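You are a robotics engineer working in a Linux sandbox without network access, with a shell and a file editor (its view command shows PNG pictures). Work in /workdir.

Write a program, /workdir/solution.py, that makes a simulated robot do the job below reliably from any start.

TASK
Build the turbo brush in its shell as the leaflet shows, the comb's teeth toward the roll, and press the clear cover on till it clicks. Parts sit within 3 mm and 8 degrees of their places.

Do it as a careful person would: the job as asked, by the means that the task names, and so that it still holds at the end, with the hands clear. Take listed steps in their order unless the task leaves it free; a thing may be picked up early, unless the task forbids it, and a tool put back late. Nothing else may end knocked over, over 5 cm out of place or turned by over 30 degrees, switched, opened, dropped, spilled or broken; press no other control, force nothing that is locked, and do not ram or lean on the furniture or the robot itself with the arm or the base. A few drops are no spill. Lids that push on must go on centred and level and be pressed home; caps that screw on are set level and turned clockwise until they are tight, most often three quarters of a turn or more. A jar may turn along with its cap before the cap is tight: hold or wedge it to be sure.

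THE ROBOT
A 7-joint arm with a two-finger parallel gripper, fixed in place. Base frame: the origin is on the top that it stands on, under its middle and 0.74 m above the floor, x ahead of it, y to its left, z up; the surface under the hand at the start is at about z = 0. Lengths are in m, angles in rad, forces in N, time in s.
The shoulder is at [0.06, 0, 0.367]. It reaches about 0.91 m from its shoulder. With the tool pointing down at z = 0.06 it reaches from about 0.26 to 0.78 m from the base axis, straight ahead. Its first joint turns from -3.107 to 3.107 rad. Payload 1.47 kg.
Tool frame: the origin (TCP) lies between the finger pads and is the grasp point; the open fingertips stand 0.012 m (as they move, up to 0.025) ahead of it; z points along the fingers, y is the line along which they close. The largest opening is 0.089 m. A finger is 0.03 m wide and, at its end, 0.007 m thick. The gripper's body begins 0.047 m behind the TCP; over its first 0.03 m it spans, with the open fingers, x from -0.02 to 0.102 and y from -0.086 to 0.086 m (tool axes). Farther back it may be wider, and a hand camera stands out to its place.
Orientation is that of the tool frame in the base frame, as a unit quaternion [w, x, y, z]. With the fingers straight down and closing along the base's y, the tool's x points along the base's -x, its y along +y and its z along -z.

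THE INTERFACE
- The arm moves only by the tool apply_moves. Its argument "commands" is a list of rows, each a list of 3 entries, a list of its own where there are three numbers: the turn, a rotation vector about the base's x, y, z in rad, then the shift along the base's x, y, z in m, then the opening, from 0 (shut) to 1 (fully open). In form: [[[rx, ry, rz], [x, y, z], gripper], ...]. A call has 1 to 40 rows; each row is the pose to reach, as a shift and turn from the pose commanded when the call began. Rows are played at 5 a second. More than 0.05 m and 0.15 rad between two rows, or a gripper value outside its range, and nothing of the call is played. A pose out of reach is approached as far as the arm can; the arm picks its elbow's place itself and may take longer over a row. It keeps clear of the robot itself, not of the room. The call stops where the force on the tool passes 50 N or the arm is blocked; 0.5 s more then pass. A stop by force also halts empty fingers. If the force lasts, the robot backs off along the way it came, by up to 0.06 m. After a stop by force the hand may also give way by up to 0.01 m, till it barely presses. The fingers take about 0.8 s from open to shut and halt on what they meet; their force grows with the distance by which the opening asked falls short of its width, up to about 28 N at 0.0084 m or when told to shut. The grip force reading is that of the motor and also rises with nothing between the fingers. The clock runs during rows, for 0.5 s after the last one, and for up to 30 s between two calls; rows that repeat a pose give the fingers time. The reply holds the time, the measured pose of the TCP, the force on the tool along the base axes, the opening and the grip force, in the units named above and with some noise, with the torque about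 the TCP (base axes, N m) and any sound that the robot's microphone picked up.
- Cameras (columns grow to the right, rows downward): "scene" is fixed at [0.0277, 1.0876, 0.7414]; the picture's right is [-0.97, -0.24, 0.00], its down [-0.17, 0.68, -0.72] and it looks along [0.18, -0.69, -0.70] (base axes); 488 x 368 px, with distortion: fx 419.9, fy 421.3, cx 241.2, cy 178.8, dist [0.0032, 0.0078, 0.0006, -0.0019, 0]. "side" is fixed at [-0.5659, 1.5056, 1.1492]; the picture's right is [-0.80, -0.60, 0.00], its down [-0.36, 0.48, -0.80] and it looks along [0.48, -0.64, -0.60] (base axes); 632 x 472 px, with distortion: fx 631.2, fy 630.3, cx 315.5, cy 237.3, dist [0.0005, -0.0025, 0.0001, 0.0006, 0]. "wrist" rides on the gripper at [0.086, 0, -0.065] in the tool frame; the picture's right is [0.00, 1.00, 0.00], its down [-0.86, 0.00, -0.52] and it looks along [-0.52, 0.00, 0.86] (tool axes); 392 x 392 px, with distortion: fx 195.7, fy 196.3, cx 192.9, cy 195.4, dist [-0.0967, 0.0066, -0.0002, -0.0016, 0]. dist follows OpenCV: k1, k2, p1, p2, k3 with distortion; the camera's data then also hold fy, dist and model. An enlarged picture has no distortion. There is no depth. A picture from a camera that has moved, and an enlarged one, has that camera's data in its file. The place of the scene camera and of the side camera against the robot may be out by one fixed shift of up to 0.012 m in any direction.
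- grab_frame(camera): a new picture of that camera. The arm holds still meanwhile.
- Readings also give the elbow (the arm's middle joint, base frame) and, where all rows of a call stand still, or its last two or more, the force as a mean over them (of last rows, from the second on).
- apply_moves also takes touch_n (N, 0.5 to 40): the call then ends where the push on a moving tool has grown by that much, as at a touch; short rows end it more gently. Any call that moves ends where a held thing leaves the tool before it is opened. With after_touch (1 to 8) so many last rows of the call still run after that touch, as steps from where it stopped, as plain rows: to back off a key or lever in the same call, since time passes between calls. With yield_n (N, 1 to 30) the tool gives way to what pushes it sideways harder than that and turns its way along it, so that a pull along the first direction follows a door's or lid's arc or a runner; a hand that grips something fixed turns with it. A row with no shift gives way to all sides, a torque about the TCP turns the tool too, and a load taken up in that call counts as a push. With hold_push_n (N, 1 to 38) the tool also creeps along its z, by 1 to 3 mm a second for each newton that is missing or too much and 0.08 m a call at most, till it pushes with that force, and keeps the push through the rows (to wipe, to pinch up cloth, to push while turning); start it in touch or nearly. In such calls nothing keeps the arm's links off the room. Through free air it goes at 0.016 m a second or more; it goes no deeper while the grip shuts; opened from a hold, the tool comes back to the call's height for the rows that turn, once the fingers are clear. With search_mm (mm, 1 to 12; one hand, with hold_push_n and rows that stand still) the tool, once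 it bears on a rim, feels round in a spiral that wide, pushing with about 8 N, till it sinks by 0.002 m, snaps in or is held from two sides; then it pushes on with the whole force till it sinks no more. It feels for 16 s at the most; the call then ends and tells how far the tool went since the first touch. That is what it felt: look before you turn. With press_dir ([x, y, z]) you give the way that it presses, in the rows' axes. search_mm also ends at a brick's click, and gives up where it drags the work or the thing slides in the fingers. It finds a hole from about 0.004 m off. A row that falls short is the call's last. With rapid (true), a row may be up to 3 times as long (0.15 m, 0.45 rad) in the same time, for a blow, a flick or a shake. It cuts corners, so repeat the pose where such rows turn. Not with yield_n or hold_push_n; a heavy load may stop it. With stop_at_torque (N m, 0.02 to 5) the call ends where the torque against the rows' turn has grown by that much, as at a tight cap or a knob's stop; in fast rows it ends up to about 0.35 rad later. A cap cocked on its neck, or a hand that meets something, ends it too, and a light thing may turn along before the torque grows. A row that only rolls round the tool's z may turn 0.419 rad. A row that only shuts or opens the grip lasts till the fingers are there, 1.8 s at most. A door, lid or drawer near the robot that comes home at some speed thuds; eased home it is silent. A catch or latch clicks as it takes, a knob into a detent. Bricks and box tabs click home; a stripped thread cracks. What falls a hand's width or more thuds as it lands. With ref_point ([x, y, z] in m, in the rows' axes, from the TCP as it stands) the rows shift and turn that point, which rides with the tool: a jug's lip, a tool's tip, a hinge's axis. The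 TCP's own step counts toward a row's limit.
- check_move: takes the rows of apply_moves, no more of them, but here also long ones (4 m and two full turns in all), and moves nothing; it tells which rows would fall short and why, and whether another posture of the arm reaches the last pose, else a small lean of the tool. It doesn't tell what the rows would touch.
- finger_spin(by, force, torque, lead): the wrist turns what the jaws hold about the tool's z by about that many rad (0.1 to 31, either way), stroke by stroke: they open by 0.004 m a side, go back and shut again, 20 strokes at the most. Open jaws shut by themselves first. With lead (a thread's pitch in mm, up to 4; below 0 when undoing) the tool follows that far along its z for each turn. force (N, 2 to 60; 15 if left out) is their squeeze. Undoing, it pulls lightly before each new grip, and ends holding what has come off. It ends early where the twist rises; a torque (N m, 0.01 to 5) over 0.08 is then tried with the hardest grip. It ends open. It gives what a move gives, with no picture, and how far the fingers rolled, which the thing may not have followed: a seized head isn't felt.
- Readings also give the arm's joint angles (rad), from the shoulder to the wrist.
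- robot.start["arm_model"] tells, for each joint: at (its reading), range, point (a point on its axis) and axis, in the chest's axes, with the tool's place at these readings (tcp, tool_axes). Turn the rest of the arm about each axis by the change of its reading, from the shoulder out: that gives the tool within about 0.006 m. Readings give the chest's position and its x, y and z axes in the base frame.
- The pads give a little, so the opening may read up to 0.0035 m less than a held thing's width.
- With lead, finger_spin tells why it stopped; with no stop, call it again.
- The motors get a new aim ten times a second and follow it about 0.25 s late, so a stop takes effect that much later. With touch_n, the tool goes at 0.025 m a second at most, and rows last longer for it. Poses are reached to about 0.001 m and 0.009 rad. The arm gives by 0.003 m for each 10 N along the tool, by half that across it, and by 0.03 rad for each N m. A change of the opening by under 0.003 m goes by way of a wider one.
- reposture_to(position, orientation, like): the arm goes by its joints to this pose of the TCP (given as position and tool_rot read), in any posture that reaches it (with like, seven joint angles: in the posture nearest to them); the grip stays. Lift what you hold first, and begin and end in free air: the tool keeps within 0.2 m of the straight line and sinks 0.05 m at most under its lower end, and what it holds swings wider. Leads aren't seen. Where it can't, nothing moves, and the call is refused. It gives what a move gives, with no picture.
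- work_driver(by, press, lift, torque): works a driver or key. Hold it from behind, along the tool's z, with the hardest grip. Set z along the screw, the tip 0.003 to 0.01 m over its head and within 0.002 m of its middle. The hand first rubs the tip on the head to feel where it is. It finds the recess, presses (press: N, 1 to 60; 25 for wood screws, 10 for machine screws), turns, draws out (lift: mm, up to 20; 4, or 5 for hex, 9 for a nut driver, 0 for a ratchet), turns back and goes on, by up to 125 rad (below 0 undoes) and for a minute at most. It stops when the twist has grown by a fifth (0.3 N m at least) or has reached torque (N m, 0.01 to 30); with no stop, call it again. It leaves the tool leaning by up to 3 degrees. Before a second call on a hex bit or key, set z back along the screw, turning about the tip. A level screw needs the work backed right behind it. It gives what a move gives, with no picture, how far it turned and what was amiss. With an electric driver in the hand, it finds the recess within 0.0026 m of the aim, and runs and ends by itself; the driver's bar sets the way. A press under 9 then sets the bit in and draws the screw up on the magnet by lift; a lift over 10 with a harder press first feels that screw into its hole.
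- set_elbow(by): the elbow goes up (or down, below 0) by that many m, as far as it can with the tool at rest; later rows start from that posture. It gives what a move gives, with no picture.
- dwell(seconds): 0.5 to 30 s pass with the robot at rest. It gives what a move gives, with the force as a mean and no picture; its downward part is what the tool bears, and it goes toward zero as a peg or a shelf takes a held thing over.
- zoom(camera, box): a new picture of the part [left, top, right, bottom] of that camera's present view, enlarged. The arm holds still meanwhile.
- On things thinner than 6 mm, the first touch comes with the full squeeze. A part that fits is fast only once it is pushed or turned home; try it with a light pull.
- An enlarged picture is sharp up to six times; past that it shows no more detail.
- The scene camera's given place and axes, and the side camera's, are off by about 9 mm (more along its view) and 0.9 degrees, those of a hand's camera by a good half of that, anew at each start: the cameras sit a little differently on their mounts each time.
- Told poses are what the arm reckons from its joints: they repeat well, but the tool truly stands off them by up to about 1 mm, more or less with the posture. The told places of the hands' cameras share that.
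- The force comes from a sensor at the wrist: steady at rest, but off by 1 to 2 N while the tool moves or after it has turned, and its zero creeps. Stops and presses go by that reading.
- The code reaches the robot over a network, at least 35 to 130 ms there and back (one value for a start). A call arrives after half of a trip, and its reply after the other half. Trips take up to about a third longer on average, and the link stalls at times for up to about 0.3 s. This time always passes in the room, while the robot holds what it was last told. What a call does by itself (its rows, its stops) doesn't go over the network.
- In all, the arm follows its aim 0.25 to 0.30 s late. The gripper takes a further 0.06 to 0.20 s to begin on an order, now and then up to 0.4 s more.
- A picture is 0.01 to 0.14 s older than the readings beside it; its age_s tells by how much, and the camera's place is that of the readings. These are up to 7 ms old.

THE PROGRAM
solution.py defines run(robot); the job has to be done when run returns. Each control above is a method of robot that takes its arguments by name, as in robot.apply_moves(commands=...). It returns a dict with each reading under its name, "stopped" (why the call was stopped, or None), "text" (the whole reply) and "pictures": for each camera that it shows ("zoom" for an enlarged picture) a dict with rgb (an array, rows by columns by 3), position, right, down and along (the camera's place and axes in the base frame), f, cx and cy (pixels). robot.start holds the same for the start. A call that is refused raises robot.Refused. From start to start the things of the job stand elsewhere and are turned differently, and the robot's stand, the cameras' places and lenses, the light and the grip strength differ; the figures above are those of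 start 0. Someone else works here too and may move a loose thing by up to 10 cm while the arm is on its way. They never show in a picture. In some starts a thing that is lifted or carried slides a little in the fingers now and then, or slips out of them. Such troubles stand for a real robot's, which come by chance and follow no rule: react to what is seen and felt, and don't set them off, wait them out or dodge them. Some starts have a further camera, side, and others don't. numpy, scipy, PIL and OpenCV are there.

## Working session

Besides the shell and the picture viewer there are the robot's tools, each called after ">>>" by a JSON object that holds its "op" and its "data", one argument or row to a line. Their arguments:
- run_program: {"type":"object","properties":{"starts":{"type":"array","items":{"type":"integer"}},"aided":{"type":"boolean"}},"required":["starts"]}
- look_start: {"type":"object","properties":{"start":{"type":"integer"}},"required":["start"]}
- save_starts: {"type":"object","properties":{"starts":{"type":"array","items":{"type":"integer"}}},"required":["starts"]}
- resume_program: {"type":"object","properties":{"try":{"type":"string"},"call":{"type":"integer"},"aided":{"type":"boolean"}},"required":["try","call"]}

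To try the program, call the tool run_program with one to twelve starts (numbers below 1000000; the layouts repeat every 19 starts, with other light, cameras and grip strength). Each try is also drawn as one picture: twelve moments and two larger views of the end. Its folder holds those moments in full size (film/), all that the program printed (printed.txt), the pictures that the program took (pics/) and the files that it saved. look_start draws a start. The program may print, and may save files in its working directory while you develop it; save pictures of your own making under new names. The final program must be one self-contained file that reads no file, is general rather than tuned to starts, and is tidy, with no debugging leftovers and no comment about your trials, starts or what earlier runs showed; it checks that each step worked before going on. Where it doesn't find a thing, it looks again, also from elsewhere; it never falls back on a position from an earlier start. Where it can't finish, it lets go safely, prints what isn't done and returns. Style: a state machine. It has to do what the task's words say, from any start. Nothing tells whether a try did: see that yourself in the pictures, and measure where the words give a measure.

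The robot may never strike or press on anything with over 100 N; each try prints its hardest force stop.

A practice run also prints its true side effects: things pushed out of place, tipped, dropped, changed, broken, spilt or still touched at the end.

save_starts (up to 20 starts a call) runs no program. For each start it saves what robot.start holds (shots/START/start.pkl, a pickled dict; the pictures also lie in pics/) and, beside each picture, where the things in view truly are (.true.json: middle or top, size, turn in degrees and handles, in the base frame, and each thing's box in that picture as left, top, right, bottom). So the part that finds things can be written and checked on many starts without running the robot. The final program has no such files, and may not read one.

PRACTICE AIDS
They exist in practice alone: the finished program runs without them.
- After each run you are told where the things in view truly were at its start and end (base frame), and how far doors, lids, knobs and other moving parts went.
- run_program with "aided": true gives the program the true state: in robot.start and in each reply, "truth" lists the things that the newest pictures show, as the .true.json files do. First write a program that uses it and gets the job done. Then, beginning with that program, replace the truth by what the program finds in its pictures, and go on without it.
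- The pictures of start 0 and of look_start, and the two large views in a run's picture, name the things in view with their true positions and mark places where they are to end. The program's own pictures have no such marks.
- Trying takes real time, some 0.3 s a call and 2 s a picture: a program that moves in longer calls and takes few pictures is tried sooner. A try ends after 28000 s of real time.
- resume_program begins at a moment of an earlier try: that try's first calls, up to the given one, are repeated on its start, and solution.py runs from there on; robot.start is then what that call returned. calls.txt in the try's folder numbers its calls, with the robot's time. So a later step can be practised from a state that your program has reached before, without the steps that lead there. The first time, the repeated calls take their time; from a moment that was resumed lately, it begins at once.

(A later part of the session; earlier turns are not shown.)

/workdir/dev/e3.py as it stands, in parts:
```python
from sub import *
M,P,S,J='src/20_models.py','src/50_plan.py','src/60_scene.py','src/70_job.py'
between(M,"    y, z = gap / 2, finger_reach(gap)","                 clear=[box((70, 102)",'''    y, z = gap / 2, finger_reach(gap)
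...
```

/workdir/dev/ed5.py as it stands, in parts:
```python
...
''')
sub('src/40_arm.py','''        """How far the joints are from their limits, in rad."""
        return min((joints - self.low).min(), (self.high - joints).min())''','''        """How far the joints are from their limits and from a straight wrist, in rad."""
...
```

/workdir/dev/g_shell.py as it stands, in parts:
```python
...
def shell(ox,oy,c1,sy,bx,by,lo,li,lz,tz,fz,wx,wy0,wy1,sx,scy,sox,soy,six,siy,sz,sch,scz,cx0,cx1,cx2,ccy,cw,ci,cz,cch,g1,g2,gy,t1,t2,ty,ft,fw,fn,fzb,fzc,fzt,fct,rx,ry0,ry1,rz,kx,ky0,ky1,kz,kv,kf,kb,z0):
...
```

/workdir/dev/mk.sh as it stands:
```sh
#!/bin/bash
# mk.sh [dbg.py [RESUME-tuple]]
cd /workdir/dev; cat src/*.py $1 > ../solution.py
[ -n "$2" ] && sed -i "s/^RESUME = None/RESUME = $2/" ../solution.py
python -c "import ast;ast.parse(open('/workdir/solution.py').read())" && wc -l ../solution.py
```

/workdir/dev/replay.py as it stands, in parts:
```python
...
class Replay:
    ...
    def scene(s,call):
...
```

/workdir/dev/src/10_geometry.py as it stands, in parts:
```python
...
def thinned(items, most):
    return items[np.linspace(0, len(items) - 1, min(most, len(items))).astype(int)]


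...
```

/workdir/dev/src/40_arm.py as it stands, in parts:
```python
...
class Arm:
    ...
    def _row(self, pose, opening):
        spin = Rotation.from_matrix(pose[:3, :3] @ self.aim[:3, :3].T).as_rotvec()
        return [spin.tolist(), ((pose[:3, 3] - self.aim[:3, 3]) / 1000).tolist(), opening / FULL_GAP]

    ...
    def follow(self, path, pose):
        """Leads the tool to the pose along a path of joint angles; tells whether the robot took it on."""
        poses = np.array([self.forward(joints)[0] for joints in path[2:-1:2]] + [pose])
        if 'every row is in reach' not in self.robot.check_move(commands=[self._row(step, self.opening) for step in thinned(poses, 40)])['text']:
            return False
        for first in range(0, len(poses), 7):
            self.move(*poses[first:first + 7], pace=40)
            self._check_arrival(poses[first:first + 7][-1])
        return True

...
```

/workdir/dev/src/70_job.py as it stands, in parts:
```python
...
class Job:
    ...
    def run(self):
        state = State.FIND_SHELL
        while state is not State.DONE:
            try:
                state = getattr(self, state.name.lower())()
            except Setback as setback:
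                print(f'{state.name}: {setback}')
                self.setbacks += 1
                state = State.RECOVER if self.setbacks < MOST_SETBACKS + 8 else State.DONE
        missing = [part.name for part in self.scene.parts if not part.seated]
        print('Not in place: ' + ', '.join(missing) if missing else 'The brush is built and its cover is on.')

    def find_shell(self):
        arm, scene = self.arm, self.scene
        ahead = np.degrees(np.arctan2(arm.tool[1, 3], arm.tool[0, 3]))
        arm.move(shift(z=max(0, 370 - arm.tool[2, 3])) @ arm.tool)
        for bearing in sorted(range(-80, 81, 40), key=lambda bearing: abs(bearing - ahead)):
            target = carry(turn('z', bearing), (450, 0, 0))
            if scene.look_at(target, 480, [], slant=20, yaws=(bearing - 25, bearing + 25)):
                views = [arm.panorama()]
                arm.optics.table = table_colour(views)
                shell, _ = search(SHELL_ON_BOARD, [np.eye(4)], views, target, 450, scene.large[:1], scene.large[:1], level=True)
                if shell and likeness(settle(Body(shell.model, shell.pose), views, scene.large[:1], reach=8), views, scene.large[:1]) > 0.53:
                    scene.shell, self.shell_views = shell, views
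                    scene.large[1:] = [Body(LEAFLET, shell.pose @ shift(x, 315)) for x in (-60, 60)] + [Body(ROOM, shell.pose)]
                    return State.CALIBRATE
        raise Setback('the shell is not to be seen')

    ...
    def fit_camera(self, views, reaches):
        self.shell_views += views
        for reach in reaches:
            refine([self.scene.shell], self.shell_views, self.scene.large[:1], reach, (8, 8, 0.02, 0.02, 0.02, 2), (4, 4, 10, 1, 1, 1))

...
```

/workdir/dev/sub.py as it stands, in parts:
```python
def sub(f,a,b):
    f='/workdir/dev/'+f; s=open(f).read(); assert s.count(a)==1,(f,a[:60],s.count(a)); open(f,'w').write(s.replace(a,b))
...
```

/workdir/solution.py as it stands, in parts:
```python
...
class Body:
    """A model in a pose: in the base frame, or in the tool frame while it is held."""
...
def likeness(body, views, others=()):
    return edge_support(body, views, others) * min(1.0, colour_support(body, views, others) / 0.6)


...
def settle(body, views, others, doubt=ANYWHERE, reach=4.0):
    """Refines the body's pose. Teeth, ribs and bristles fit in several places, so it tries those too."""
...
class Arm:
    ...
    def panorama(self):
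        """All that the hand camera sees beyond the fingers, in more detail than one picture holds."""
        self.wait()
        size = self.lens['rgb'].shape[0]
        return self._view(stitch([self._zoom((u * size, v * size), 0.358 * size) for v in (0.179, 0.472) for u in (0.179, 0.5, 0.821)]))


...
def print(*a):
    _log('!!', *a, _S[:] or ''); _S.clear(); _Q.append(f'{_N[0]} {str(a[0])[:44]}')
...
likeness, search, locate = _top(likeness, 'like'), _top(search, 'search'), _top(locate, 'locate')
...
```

```bash
cd /workdir/dev; cat src/50_plan.py
```

```text
# ---------------------------------------------------------------------------------------------
# The parts, and the ways to grip and move them
# ---------------------------------------------------------------------------------------------

CARRY_HEIGHT = 85.0
STEEPEST_LEAN = 64.0

Stance = collections.namedtuple('Stance', 'cost place tool opening empty loaded')
Stance.__doc__ = "How the hand stands at a part: both poses, the opening, and the ways in with an empty and a loaded hand."
Way = collections.namedtuple('Way', 'hover joints near')
Way.__doc__ = "The tool's pose and the joint angles at carrying height, and the pose from which the last stretch begins."
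Move = collections.namedtuple('Move', 'cost grip pick site')


class Grip:
    """The tool's pose in a part's frame, the part's width there, and how poor a hold that is.

    For a shallow grip the fingers feel some mm further for the ground. One that is set on askew
    becomes another grip as the fingers shut. A rough one only serves to lift the part out of a
    tight place: it is not known how the part will sit in it."""

    def __init__(self, pose, width, cost=0.0, feel=0.0, becomes=None, rough=False):
        self.pose, self.width, self.cost, self.feel, self.shut, self.rough = pose, width, cost, feel, becomes or self, rough

    def fits(self, gap):
        return (1.5 if self.rough else 0.88 * self.shut.width - 1.5) < gap < self.width + 1.5


def grips(frame, width, depths, leans=range(-50, 51, 10), cost=0.0, asides=(0, 6, -6, 11, -11, 13.5, -13.5), feel=0.0):
    """Grips that come down the frame's z and close along its y. The fingertips go one of the depths past its origin, best the first."""
    return [Grip(frame @ turn('y', 180 + lean) @ turn('z', flip) @ shift(aside, 0, depth - finger_reach(width)), width,
                 cost + (aside / 13) ** 2 + 1.5 * abs(1 - depth / depths[0]), feel)
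            for lean, flip, aside, depth in itertools.product(leans, (0, 180), asides, depths)]


def askew(grip, angle, depth):
    """The grip turned about the edge of a plate that reaches depth between the fingers."""
    edge = shift(z=finger_reach(grip.width) - depth)
    width = grip.width / np.cos(np.radians(angle)) + depth * np.tan(np.radians(abs(angle)))
    tool = grip.pose @ edge @ turn('x', angle) @ shift(0, np.sign(angle) * (width - grip.width) / 2) @ inverse(edge)
    return Grip(tool, width, grip.cost + 1 + (angle / 20) ** 2, becomes=grip)


def comb_grips():
    """By its top edge, straight or askew; or, if it lies flat, across its height."""
    found = [grip for x in (0, -18, 18, -32, 32) for grip in grips(shift(x, 0, 26.7), 3, (4, 5, 2.5), cost=abs(x) / 25)]
    for x in (0, -18, 18):
        straight = grips(shift(x, 0, 26.7), 3, (4, 2.5), range(-20, 21, 10), abs(x) / 25, [0])
        found += [askew(grip, side * angle, 6) for grip in straight for side in (1, -1) for angle in (10, 20, 28, 36)]
    for x, face, tilt in itertools.product((0, -15, 15, -28, 28), (90, -90), (0, 15, -15)):
        frame = shift(x, 0, 15) @ turn('x', face + tilt) @ shift(z=1.5 - 15 * np.sin(np.radians(abs(tilt))))
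        for leans, asides in ([0], [0]), ((15, -15, 30, -30), (13.5, -13.5)):
            found += grips(frame, 30.2, (4, 2.3, 1.2), leans, 2 + abs(x) / 25 + abs(tilt) / 30, asides, feel=2.0)
    return found


def rough_grips(body):
    """Grips from any side on which the pads meet the body about squarely."""
    found, cloud = [], carry(body.pose, thinned(body.model.cloud, 600))
    leans = [np.eye(4)] + [turn('z', side) @ turn('y', lean) @ turn('z', -side) for lean in (20, 40) for side in range(0, 360, 45)]
    for lean, yaw in itertools.product(leans, range(0, 360, 15)):
        axes = lean @ turn('z', yaw) @ POINTING_DOWN
        points = cloud @ axes[:3, :3]
        for aside, depth in itertools.product((0, -0.5, 0.5, -0.9, 0.9), (2.2, 4, 7, 12, 19, 27)):
            x = points[:, 0].mean() + aside * (np.ptp(points[:, 0]) / 2 + 5)
            slab = points[np.abs(points[:, 0] - x) < 15.5]
            tip = slab[:, 2].min(initial=np.inf) + depth
            between, well_in = slab[slab[:, 2] < tip], slab[(slab[:, 2] < tip - 1.2) & (np.abs(slab[:, 0] - x) < 11.5)]
            if len(well_in) < 8 or not np.ptp(between[:, 1]) - 0.7 < np.ptp(well_in[:, 1]) < 70:
                continue
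            low, high = between[:, 1].min(), between[:, 1].max()
            across = between[between[:, 1] > high - 1].mean(0) - between[between[:, 1] < low + 1].mean(0)
            skew = np.hypot(across[0], across[2]) / max(across[1], 1)
            if skew < 0.6:
                tool = axes @ shift(x, (low + high) / 2, tip - finger_reach(high - low))
                found.append(Grip(inverse(body.pose) @ tool, high - low, 4 * skew + 2 * aside ** 2 + 12 / depth, 1.5, rough=True))
    return found


def presses(body):
    """Ways to hold the shut fingertips just over the body's top."""
    top = inverse(body.pose) @ shift(*body.middle[:2], body.corners[:, 2].max())
    return [grip for yaw in range(0, 180, 30) for grip in grips(top @ turn('z', yaw), 0, [-2.5], range(-60, 61, 20))]


def on_table(model, pose):
    """The pose, moved so that the model touches the table with its middle over the origin."""
    x, y, _ = carry(pose, model.centre)
    return shift(-x, -y, -carry(pose, model.corners)[:, 2].min()) @ pose


def rested(body):
    """The body as it was seen; but one that lies on the table touches it exactly, a block with a whole face."""
    pose, axis = body.pose, np.abs(body.pose[2, :3]).argmax()
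    if body.corners[:, 2].min() > 2:
        return body
    if body.model is BLOCK and abs(pose[2, axis]) > 0.996:
        pose = twist(np.r_[0, 0, 0, np.cross(pose[2, axis] * pose[:3, axis], (0, 0, 1))]) @ pose
    return Body(body.model, shift(*body.middle[:2]) @ on_table(body.model, pose))


class Part:
    """A part of the brush and, once it has been seen, its body.

    seat is its pose in the shell's frame; it is let go as much as release above it. rests are the
    ways in which it may lie about; the first few, as many as steady, will do to put it down."""

    def __init__(self, name, model, seat, rests, steady, holds, release=0.0):
        self.name, self.model, self.seat, self.rests, self.release = name, model, seat, rests, release
        self.stable = [on_table(model, rest) for rest in rests[:steady]]
        self.grips = holds
        self.body, self.last_pose, self.seated = None, None, False


def make_parts():
    """The parts in the leaflet's order."""
    def tilts(*angles):
        return [turn('y', angle) for angle in angles]

    across, around, flat, round_ = turn('z', 90), range(-180, 180, 15), (5, 7, 4, 2.5), (7, 10, 5, 4, 2.5)
    block = [grip for closing, width, cost in ((across, 8, 0.0), (np.eye(4), 16, 0.3)) for height in (21.5, 17, 10, 4)
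             for grip in grips(shift(z=height) @ closing, width, flat, around, cost)]
    block_rests = tilts(0, 90) + [turn('x', 90), turn('x', 180)]
    return [
        Part('first bearing block', BLOCK, shift(-67.3, -46, 13), block_rests, 3, block),
        Part('second bearing block', BLOCK, shift(67.3, -46, 13), block_rests, 3, block),
        Part('comb', COMB, shift(0, -69, 13), [turn('x', angle) for angle in (0, 90, -75, 45, -35)], 1, comb_grips()),
        Part('brush roll', ROLL, shift(0, -46, 28), tilts(0), 1,
             [grip for x in (0, -25, 30) for grip in grips(shift(x), 32, round_, cost=abs(x) / 25)], release=7.5),
        Part('gear', GEAR, shift(-56.25, -16, 35.7), tilts(0, 30, 56, 90), 1,
             grips(shift(z=14) @ across, 8, flat, [0]) + grips(np.eye(4), 37.6, round_, cost=1.0)),
        Part('turbine', TURBINE, shift(-16.35, 11, 35.7), tilts(0, -17, 60, -60), 1, grips(shift(16.3), 42.9, round_)),
        Part('hose neck', NECK, shift(0, 72.6, 35.5) @ across, tilts(2.8, 90, -90), 1,
             grips(np.eye(4), 35, round_) + grips(shift(z=13) @ across, 66, flat, [0], cost=1.5)),
        Part('cover', COVER, shift(0, -14, 21), tilts(0), 1,
             grips(shift(0, -4, 52) @ across, 13.6, flat) + grips(shift(0, -3.4, 52), 41, flat, cost=1.0))]


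def is_clear(points, bodies, margin):
    return all(body.distance(points).min() > margin for body in bodies)


def hand_points(tool, gap):
    hand = hand_model(round(gap))
    return carry(tool, np.vstack([hand.corners, thinned(hand.cloud, 300)]))


def lean_cost(cosines):
    """What it costs to lean the tool so far from straight down."""
    leans = np.degrees(np.arccos(np.clip(cosines, -1, 1)))
    return np.where(leans < STEEPEST_LEAN, (leans / 40) ** 2, np.inf)


class Site:
    """A pose of a part among the other things, where the hand may take it or leave it. landmark is the body that it rests in."""

    def __init__(self, arm, part, pose, small, large, landmark=None):
        self.arm, self.part, self.pose, self.large, self.landmark = arm, part, pose, large, landmark
        middle = carry(pose, part.model.centre)
        self.beside = [body for body in small if body.distance(middle[None])[0] < part.model.radius + 30]
        cloud = np.vstack([carry(body.pose, body.model.cloud) for body in small])
        away = np.linalg.norm(cloud - middle, axis=1) - part.model.radius
        self.cloud = np.vstack([cloud[away < 30], cloud[(away >= 30) & (away < 200)][::7]])
        self.sparse, self.own = thinned(cloud, 2000), thinned(part.model.cloud, 1000)
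        self.places = pose[None] if part.model is COMB else pose @ part.model.alike
        self.downs = -self.places[:, 2, :3]
        self.stances, self.out_of_reach = {}, set()

    def least_costs(self, holds):
        return lean_cost((np.array([grip.pose[:3, 2] for grip in holds]) @ self.downs.T).max(1))

    def clearance(self, tool, gap):
        """How near the hand comes to the table and the small things, up to 5 mm."""
        hand = hand_model(round(gap))
        corners = carry(tool, hand.corners)
        least = min([5.0, corners[:, 2].min()] + [body.distance(corners[hand.corners[:, 2] > 0]).min() for body in self.beside])
        if least < -3:
            return least
        near = carry(inverse(tool), self.cloud[self.cloud @ tool[:3, 2] < tool[:3, 3] @ tool[:3, 2] + finger_reach(gap) + 5])
        back = np.maximum(-near[:, 2], 0)
        near = near[(np.abs(near[:, 1]) < gap / 2 + 20 + back) & (np.abs(near[:, 0]) < np.where(back < 40, 21, 110))]
        return hand.distance(near).min(initial=least)

    def stance(self, grip, margin=0.4):
        """The best stance for this grip that clears everything by the margin, or None."""
        if (grip, margin) not in self.stances:
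            costs, best = lean_cost(self.downs @ grip.pose[:3, 2]), None
            for index in np.argsort(costs):
                bound = best.cost - 0.05 if best else np.inf
                if costs[index] < bound:
                    best = self._try(grip, self.places[index], costs[index], bound, margin) or best
            self.stances[grip, margin] = best
        return self.stances[grip, margin]

    def _try(self, grip, place, cost, bound, margin):
        tool = place @ grip.pose
        posture = (np.round(tool[:3, :3], 2) + 0).tobytes(), (np.round(tool[:3, 3] / 20) + 0).tobytes()
        if posture in self.out_of_reach:
            return None
        shut = self.clearance(tool, grip.width)
        if shut < margin or margin > 0 and not self._spares_part(grip):
            return None
        rooms = {play: min(shut, self.clearance(tool, grip.width + 2 * play)) for play in (5.5, 3.5, 2)}
        play = max(rooms, key=lambda play: min(play, 1.5 * (rooms[play] - margin) + 0.6) + play / 100)
        opening = grip.width + 2 * play
        room = min(rooms[play], *(self.clearance(shift(z=up) @ tool, grip.width) for up in (6, 14)),
                   self.clearance(tool @ shift(z=-12), opening))
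        cost += 0.5 * max(0, 3 - room) + 0.1 * (5.5 - play)
        if room < margin or cost >= bound or not is_clear(hand_points(tool, opening), self.large, 5 + 2 * margin):
            return None
        joints = self.arm.solve(tool, has_room=self._has_room)
        if joints is None:
            self.out_of_reach.add(posture)
            return None
        load = carry(inverse(grip.shut.pose), thinned(self.own, 150))
        empty = self._way(tool @ shift(z=-30), joints, opening, load[:0], margin)
        loaded = empty and self._way(shift(z=25) @ tool, joints, grip.width, load, margin)
        if not loaded:
            return None
        postures = joints, empty.joints, loaded.joints
        cost += 2 * max(0, 0.35 - min(map(self.arm.slack, postures))) + 0.4 * max(0, np.ptp(postures, axis=0).max() - 0.7)
        cost += 0.15 * max(0, 25 - min(self.large[0].distance(hand_points(pose, opening)).min() for pose in (tool, loaded.hover)))
        return Stance(cost, place, tool, opening, empty, loaded) if cost < bound else None

    def _has_room(self, forearm):
        return forearm[:, 2].min() > 75 and is_clear(forearm, self.large, 45) and cdist(forearm, self.sparse).min() > 80

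    def _spares_part(self, grip):
        """Whether the hand gets to this grip without running into the part itself."""
        hand = hand_model(round(grip.width + 2))
        return (hand.distance(carry(inverse(grip.pose), self.own)).min() > 0
                and self.part.model.distance(carry(grip.pose @ shift(z=1.5), hand.corners)).min() > 0)

    def _way(self, near, joints, gap, load, margin):
        """A free way from carrying height to a pose near the part: straight down, or else along the fingers."""
        points = np.vstack([hand_points(np.eye(4), gap), load])
        rise = max(CARRY_HEIGHT - carry(near, points)[:, 2].min(), 15)
        for back in np.array([0, 0, 1.0]), near[:3, 2] / near[2, 2]:
            poses = [shift(*part * rise * back) @ near for part in (0, 0.2, 0.5, 1)]
            if all(is_clear(carry(pose, points), self.large, 5 + 2 * margin) and self.clearance(pose, gap) > margin
                   and (not len(load) or pose is poses[0] or is_clear(carry(pose, load), self.beside, margin)) for pose in poses):
                there = self.arm.solve(poses[-1], joints)
                if there is not None:
                    return Way(poses[-1], there, near)
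        return None


def best_move(start, end, holds, bound=np.inf, shunned=()):
    """A cheap way under bound to take a part from one site to another in one of these grips, or None."""
    best, at_end = None, np.array([grip.cost for grip in holds]) + end.least_costs([grip.shut for grip in holds])
    least = at_end + start.least_costs(holds)
    for index in np.argsort(least):
        grip = holds[index]
        if least[index] >= bound:
            break
        pick = start.stance(grip)
        if pick and pick.cost + at_end[index] < bound and not any(
                np.abs(untwist(inverse(tool) @ pick.tool) / (12, 12, 2, 0.1, 0.1, 0.1)).max() < 1 for tool in shunned):
            place = end.stance(grip.shut)
            if place and grip.cost + pick.cost + place.cost < bound:
                best = Move(grip.cost + pick.cost + place.cost, grip, pick, end)
                bound = 0.94 * best.cost - 0.1
    return best


def route(start, goal, stops, most_stops, bound=np.inf, shunned=()):
    """The first move of a cheap way to the goal, and what the whole way costs. At a stop the grip is changed."""
    move = best_move(start, goal, start.part.grips, bound, shunned)
    cost = move.cost if move else bound
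    for stop in stops if most_stops and not (move and cost < 7) else ():
        first = stop is not start and best_move(start, stop, start.part.grips, 0.85 * cost - 1, shunned)
        if first:
            onward, rest = route(stop, goal, stops, most_stops - 1, 0.85 * cost - 1 - first.cost, shunned)
            if onward:
                move, cost = first, first.cost + 1 + rest
    return move, cost
```

```bash
cd /workdir/dev; cat src/60_scene.py
```

```text
# ---------------------------------------------------------------------------------------------
# The table: what stands on it, where to look from, and how to get there
# ---------------------------------------------------------------------------------------------

TRAVEL_HEIGHT = 70.0
SIGHT = 20.0  # the hand camera sees past the fingers at this angle to them
CONVINCING = 0.45
TABLE_GRID = box(range(-450, 451, 10), range(-270, 221, 10), [0])


class Scene:
    def __init__(self, arm):
        self.arm, self.parts = arm, make_parts()
        self.large = [Body(STAND, np.eye(4))]
        self.shell, self.boards, self.panoramas, self.clutter = None, [], [], None

    def small(self, but=None):
        """The bodies that lie on the table."""
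        bodies = [self.shell, *self.boards] + [part.body for part in self.parts if part is not but]
        return [body for body in bodies if body and not body.held]

    def others(self, but=None):
        return self.small(but) + self.large[:1]

    def site(self, part, pose, landmark=None):
        return Site(self.arm, part, pose, self.small(part), self.large, landmark)

    def seat(self, part):
        return self.shell.pose @ part.seat

    def goal(self, part):
        """The pose in which the part is let go."""
        return shift(z=part.release) @ self.seat(part)

    def is_on_shell(self, body):
        return bool(np.all(np.abs(carry(inverse(self.shell.pose), body.middle)[:2]) < 95))

    def outline_of_hand(self):
        """Points of the hand and of what it holds, in the tool frame."""
        loads = [part.body.corners for part in self.parts if part.body and part.body.held]
        return np.vstack([hand_points(np.eye(4), self.arm.gap), *loads])

    def travel(self, pose, joints):
        """Takes the tool to the pose. If the robot won't swing that way, the tool goes between two
        places with more room, at last in a posture of the robot's own choice."""
        arm = self.arm
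        if self._swing(pose, joints):
            return
        arm.glide(self._doorway(arm.aim, arm.joints)[0], short=90)
        door, there = self._doorway(pose, joints)
        open_line = is_clear(np.linspace(arm.tool[:3, 3], door[:3, 3], 20), self.large, 90)
        if not (self._swing(door, there) or open_line and arm.swing(door)):
            arm.barred.append(pose)
            raise NoWay('there is no free way for the arm')
        arm.glide(pose)

    def _doorway(self, pose, joints):
        """A pose and joint angles with more room, a straight stretch higher up and nearer to the middle of the reach."""
        radial = (pose[:3, 3] - self.arm.pivots[1]) * (1, 1, 0)
        outward = unit(radial) * np.clip(480 - np.linalg.norm(radial), -90, 90)
        upward = (0, 0, np.clip(250 - pose[2, 3], 0, 90))
        for step in outward + upward, upward, outward:
            door = shift(*step) @ pose
            there = self.arm.solve(door, joints)
            if there is not None and self._is_free(self._steps(joints, there)):
                return door, there
        return pose, joints

    def _swing(self, pose, joints):
        """Swings the arm to the pose, well over the table and wide of the large things; tells whether it got there."""
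        arm = self.arm
        for share in (0, 0.06, 0.13, 0.25, 0.5, 1):
            ends = [arm.joints, joints]
            tucked = [angles + share * ([angles[0], -0.2, 0, 2.0, angles[4], 1.0 * np.sign(angles[5]), angles[6]] - angles)
                      for angles in ends]
            stages = [ends[0], *tucked[:2 * bool(share)], ends[1]]
            if self._is_free(np.vstack([self._steps(*leg) for leg in zip(stages, stages[1:])])):
                stops = [stop for leg in zip(stages, stages[1:]) for stop in self._stops(*leg)]
                poses = [arm.forward(stop)[0] for stop in stops[:-1]] + [pose]
                if all(arm.swing(there, stop) or arm.follow(self._steps(arm.joints, stop), there) for there, stop in zip(poses, stops)):
                    return True
                if share > 0.1:
                    break
        return False

    @staticmethod
    def _steps(start, end):
        return np.linspace(start, end, int(np.abs(end - start).max() / 0.06) + 3)

    def _is_free(self, path):
        outline = self.outline_of_hand()
        points = np.array([carry(self.arm.forward(joints)[0], outline) for joints in path])
        forearm = np.array([self.arm.forearm(joints) for joints in path])
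        heights = points[..., 2].min(1) - TRAVEL_HEIGHT
        rooms = [body.distance(cloud.reshape(-1, 3)).reshape(len(path), -1).min(1) - margin
                 for body in self.large for cloud, margin in ((points, 20), (forearm, 60))]
        return all(room.min() > min(0, room[0] - 1, room[-1] - 1) for room in [heights, *rooms])

    def _stops(self, start, end):
        """Cuts a swing into pieces that stay near their straight lines, as the robot demands."""
        track = np.array([self.arm.forward(joints)[0][:3, 3] for joints in self._steps(start, end)])
        bulge = np.linalg.norm(track - np.linspace(track[0], track[-1], len(track)), axis=1).max()
        if bulge < 140 and track[:, 2].min() > track[[0, -1], 2].min() - 30:
            return [end]
        return self._stops(start, (start + end) / 2) + self._stops((start + end) / 2, end)

    def view_pose(self, target, distance, yaw, slant):
        """The tool's pose from which the camera looks at the target, slant degrees off straight down."""
        pose = turn('z', yaw) @ turn('y', SIGHT - slant) @ POINTING_DOWN
        pose[:3, 3] = target - carry(pose, self.arm.mount[:3, 3] + carry(turn('y', -SIGHT), (0, 0, distance)))
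        return pose

    def look_at(self, target, distance, used, slant=25, yaws=range(0, 360, 30)):
        """Takes the camera to where it sees the target, if it can from another side than those used, and notes that side."""
        options = []
        for yaw, steeper, farther in itertools.product(yaws, (0, 17), (0, 70)):
            pose = self.view_pose(target, distance + farther, yaw, slant + steeper)
            eye, hand = carry(pose, self.arm.mount[:3, 3]), hand_points(pose, self.arm.gap)
            sameness = sum(max(0, 100 - abs((yaw - other + 180) % 360 - 180)) for other in used)
            in_sight = is_clear(np.linspace(eye, target, 30), [body for body in self.large if body.model is not ROOM], 0)
            if in_sight and hand[:, 2].min() > CARRY_HEIGHT and is_clear(hand, self.large, 25):
                options.append((sameness / 15 + steeper / 10 + farther / 40, yaw, pose))
        reachable = []
        for cost, yaw, pose in sorted(options, key=lambda option: option[0]):
            joints = self.arm.solve(pose, has_room=lambda forearm: is_clear(forearm, self.large, 60)) if len(reachable) < 8 else None
            if joints is not None:
                effort = 0.4 * np.abs(joints - self.arm.joints).max() + 5 * max(0, 0.3 - self.arm.slack(joints))
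                reachable.append((cost + effort, yaw, pose, joints))
        for _, yaw, pose, joints in sorted(reachable, key=lambda option: option[0]):
            with contextlib.suppress(NoWay):
                self.travel(pose, joints)
                used.append(yaw)
                return True
        return False

    def pictures_of(self, points, distances, used):
        """Pictures of the points, from a new side at each of the distances."""
        middle = (points.min(0) + points.max(0)) / 2
        return [self.arm.picture_of(points) for distance in distances if self.look_at(middle, distance, used)]

    def pictures_of_shell(self):
        views = self.pictures_of(carry(self.shell.pose, SHELL.corners), (230, 230, 230), [])
        self.register(views)
        return views

    def register(self, views):
        """Corrects the places of the pictures by what they show of the shell."""
        for view in views:
            back = inverse(drift_of(self.shell, view, self.others()))
            view.told, view.tool = back @ view.told, back @ view.tool

    def find_large_things(self):
        """The leaflet leans behind the shell, before the wall."""
        guesses = [Body(LEAFLET, self.shell.pose @ shift(x, y)) for x in range(-80, 81, 5) for y in range(304, 337, 4)]
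        guesses = sorted(guesses, key=lambda guess: edge_support(guess, self.panoramas))[-20:]
        for guess in guesses:
            refine([guess], self.panoramas, [], 8, ON_LEVEL)
        self.large[1:] = [max(guesses, key=lambda guess: edge_support(guess, self.panoramas)), Body(ROOM, self.shell.pose)]

    def find_small_things(self):
        """Searches the panoramas for the parts that aren't in place yet, and for the boards that they come on."""
        loose = [part for part in self.parts if not part.seated]
        self.boards = []
        for part in loose:
            part.body = None
        for part in sorted(loose, key=lambda part: ['green', 'orange', 'red', 'purple', 'grey', 'brass'].index(part.model.main_colour)):
            hiding = self.large[:2] + [other.body for other in self.parts if other.body]
            body, score = search(part.model, part.rests, self.panoramas, self.shell.middle, 520, hiding + [self.shell], hiding)
            part.body = body if score > 0.25 else None
        first, second = self.parts[:2]
        if first in loose and second in loose and second.body and (not first.body or self.is_on_shell(second.body)):
            first.body, second.body = second.body, first.body
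        for model in COMB_BOARD, AXLE_BOARD:
            known = self.large[:2] + self.small()
            body, score = search(model, [np.eye(4)], self.panoramas, self.shell.middle, 520, known, known, level=True)
            self.boards += [body] * (score > 0.35)
        self.find_clutter()

    def find_clutter(self):
        """Notes the points of the table that aren't seen to be bare, although none of the parts lies there."""
        spots = carry(self.shell.pose, TABLE_GRID)
        bare, seen = np.zeros(len(spots)), np.full(len(spots), 0.2)
        for view in self.panoramas:
            visible = view.sees(spots, self.large[:1])
            bare += visible * sample(view.colours['table'], view.project(spots[None])[0])[0] / 255
            seen += visible
        clear_of_parts = np.min([part.body.distance(spots + (0, 0, 5)) for part in self.parts if part.body], axis=0, initial=99) > 20
        self.clutter = np.vstack([spots[(bare / seen < 0.35) & clear_of_parts], self.shell.middle])

    def bare_spots(self, part):
        """Three poses on the table, well inside its edges, where there is room for the part and the arm reaches it well."""
        spots = carry(self.shell.pose, TABLE_GRID)
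        bodies = self.small(part) + self.large
        room = np.min([KDTree(self.clutter).query(spots)[0]] + [body.distance(spots + (0, 0, 5)) for body in bodies], axis=0)
        elbow_room = np.min([body.distance(spots + (0, 0, 80)) for body in self.large], axis=0)
        room = np.minimum(room - 0.8 * part.model.radius, elbow_room - 80)
        inside = np.all(np.abs(TABLE_GRID[:, :2]) < (390, 215), axis=1)
        awkward = np.abs(np.linalg.norm(spots[:, :2] - self.arm.pivots[1, :2], axis=1) - 530)
        merit = np.minimum(room, 70) / 20 - 10 * (room < 10) + np.minimum(elbow_room, 250) / 200 + 5 * inside - (awkward / 130) ** 2
        for _ in range(3):
            best = spots[np.argmax(merit)]
            merit -= 4 * (np.linalg.norm(spots - best, axis=1) < 110)
            yield shift(*best) @ turn('z', np.degrees(np.arctan2(*(best - self.arm.pivots[1])[1::-1])))

    def table_sites(self, part, rests):
        """For each bare spot, a list of sites with the part in one of these poses, turned this way and that; but not as it lies now."""
        def is_new(pose):
            distance, angle = part.model.apart(pose, part.body.pose)
            return part.body.held or distance > 40 or angle > 25

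        spots = ([spot @ turn('z', yaw) @ rest for rest in rests for yaw in (45, 135, 225, 315)] for spot in self.bare_spots(part))
        return [[self.site(part, pose) for pose in poses if is_new(pose)] for poses in spots]

    def stops(self, part):
        """Lists of sites where the part can wait for another grip. The comb may also wait flat with its
        edges free: on the holders of its board, on the forks of the turbine or on the cover's handle."""
        lists, cover = self.table_sites(part, part.stable), self.parts[-1].body
        if part.model is not COMB:
            return lists
        props = [(board, shift(z=23.5)) for board in self.boards if board.model is COMB_BOARD] + [(self.shell, shift(-11.4, 11, 43.5))]
        flat = [turn('z', yaw) @ turn('x', face) @ shift(z=-15) for yaw in (0, 180) for face in (90, -90)]
        sites = [self.site(part, prop.pose @ top @ pose, prop) for prop, top in props for pose in flat]
        sites += [self.site(part, cover.pose @ shift(0, -4, 58) @ turn('z', yaw) @ on_table(COMB, pose), cover)
                  for yaw in (90, 45, 135, 0) for pose in flat if cover]
        return [sites + lists[0]]

    def dumps(self, part, *poses):
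        """Sites in the open for a part that stays about as it is in one of the poses."""
        return sum(self.table_sites(part, [*poses, *part.stable]), [])

    def slides(self, part):
        """A few sites with more room to which the part can be drawn along the ground, the best first."""
        points, others = carry(part.body.pose, thinned(part.model.cloud, 200)), self.small(part)
        cloud = np.vstack([carry(body.pose, body.model.cloud) for body in others] + [self.clutter + (0, 0, 5)])
        obstacles = KDTree(cloud[cloud[:, 2] > points[:, 2].min() + 2, :2])

        def overlap(step):
            return max(0, -min(body.distance(points + step).min() for body in others))

        def merit(step):
            room = obstacles.query((points + step)[:, :2])[0].min()
            elbow_room = min(body.distance(points[::20] + step + (0, 0, 80)).min() for body in self.large)
            overreach = np.linalg.norm((part.body.middle + step - self.arm.pivots[1])[:2]) - 650
            return min(room, 25) + min(elbow_room, 100) / 3 - max(overreach, 0) / 3 - np.linalg.norm(step) / 15

        most, found = overlap(np.zeros(3)) + 0.7, []
        for direction in range(0, 360, 20):
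            steps = [carry(turn('z', direction), (length, 0, 0)) for length in range(4, 81, 4)]
            found.append(max(itertools.takewhile(lambda step: overlap(step) < most, steps), key=merit, default=np.zeros(3)))
        found = [step for step in found if merit(step) > merit(np.zeros(3)) + 3]
        return [self.site(part, shift(*step) @ part.body.pose) for step in sorted(found, key=merit)[:-5:-1]]
```

```bash
cd /workdir/dev; cp -r src src_bak8; python - <<'EOT'
from sub import sub
sub('src/40_arm.py', """        if 'every row is in reach' not in self.robot.check_move(commands=[self._row(step, self.opening) for step in thinned(poses, 40)])['text']:
""", """        rows = [self._row(step, self.opening) for step in thinned(poses, 40)]
        if 'every row is in reach' not in self.robot.check_move(commands=rows)['text']:
""")
sub('src/70_job.py', """        self.shell_views += views
        for reach in reaches:
""", """        self.shell_views += views
        for reach in reaches:
""")
EOT
sed -n 59p src/70_job.py; cat sub.py
```

```text
                if shell and likeness(settle(Body(shell.model, shell.pose), views, scene.large[:1], reach=8), views, scene.large[:1]) > 0.53:
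def sub(f,a,b):
    f='/workdir/dev/'+f; s=open(f).read(); assert s.count(a)==1,(f,a[:60],s.count(a)); open(f,'w').write(s.replace(a,b))
def between(f,a,z,b):
    """replace from the start of a up to (not including) z"""
    f='/workdir/dev/'+f; s=open(f).read(); assert s.count(a)==1,(f,a,s.count(a)); i=s.index(a); j=s.index(z,i) if z else len(s); open(f,'w').write(s[:i]+b+s[j:])
```

```bash
cd /workdir/dev; python - <<'EOT'
from sub import sub
sub('src/70_job.py', """                views = [arm.panorama()]
""", """                views, stand = [arm.panorama()], scene.large[:1]
""")
sub('src/70_job.py', "target, 450, scene.large[:1], scene.large[:1], level=True)", "target, 450, stand, stand, level=True)")
sub('src/70_job.py', "likeness(settle(Body(shell.model, shell.pose), views, scene.large[:1], reach=8), views, scene.large[:1]) > 0.53", "likeness(settle(Body(shell.model, shell.pose), views, stand, reach=8), views, stand) > 0.53")
sub('src/70_job.py', "            except Setback as setback:\n                print(", "            except (Setback, self.arm.robot.Refused) as setback:\n                print(")
EOT
./mk.sh; awk 'length>140{print FILENAME": "FNR": "length}' ../solution.py; python -m pyflakes ../solution.py 2>&1 | head; grep -n "open(\|pickle\|truth\|print(\|RESUME\|TODO\|start[0-9 ]" ../solution.py | cut -c1-160; diff -r src_bak8 src; cp ../solution.py final_v1.py
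```

```text
1868 ../solution.py
python3.13: No module named pyflakes
157:                edges += [[start + (end - start) * (n + 0.5) / count, along, normals[i], normals[j], *across]
1206:        first = stop is not start and best_move(start, stop, start.part.grips, 0.85 * cost - 1, shunned)
1318:        return self._stops(start, (start + end) / 2) + self._stops((start + end) / 2, end)
1507:                print(f'{state.name}: {setback}')
1511:        print('Not in place: ' + ', '.join(missing) if missing else 'The brush is built and its cover is on.')
diff -r src_bak8/40_arm.py src/40_arm.py
169c169,170
<         if 'every row is in reach' not in self.robot.check_move(commands=[self._row(step, self.opening) for step in thinned(poses, 40)])['text']:
---
>         rows = [self._row(step, self.opening) for step in thinned(poses, 40)]
>         if 'every row is in reach' not in self.robot.check_move(commands=rows)['text']:
diff -r src_bak8/70_job.py src/70_job.py
42c42
<             except Setback as setback:
---
>             except (Setback, self.arm.robot.Refused) as setback:
56c56
<                 views = [arm.panorama()]
---
>                 views, stand = [arm.panorama()], scene.large[:1]
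58,59c58,59
<                 shell, _ = search(SHELL_ON_BOARD, [np.eye(4)], views, target, 450, scene.large[:1], scene.large[:1], level=True)
<                 if shell and likeness(settle(Body(shell.model, shell.pose), views, scene.large[:1], reach=8), views, scene.large[:1]) > 0.53:
---
>                 shell, _ = search(SHELL_ON_BOARD, [np.eye(4)], views, target, 450, stand, stand, level=True)
>                 if shell and likeness(settle(Body(shell.model, shell.pose), views, stand, reach=8), views, stand) > 0.53:
```

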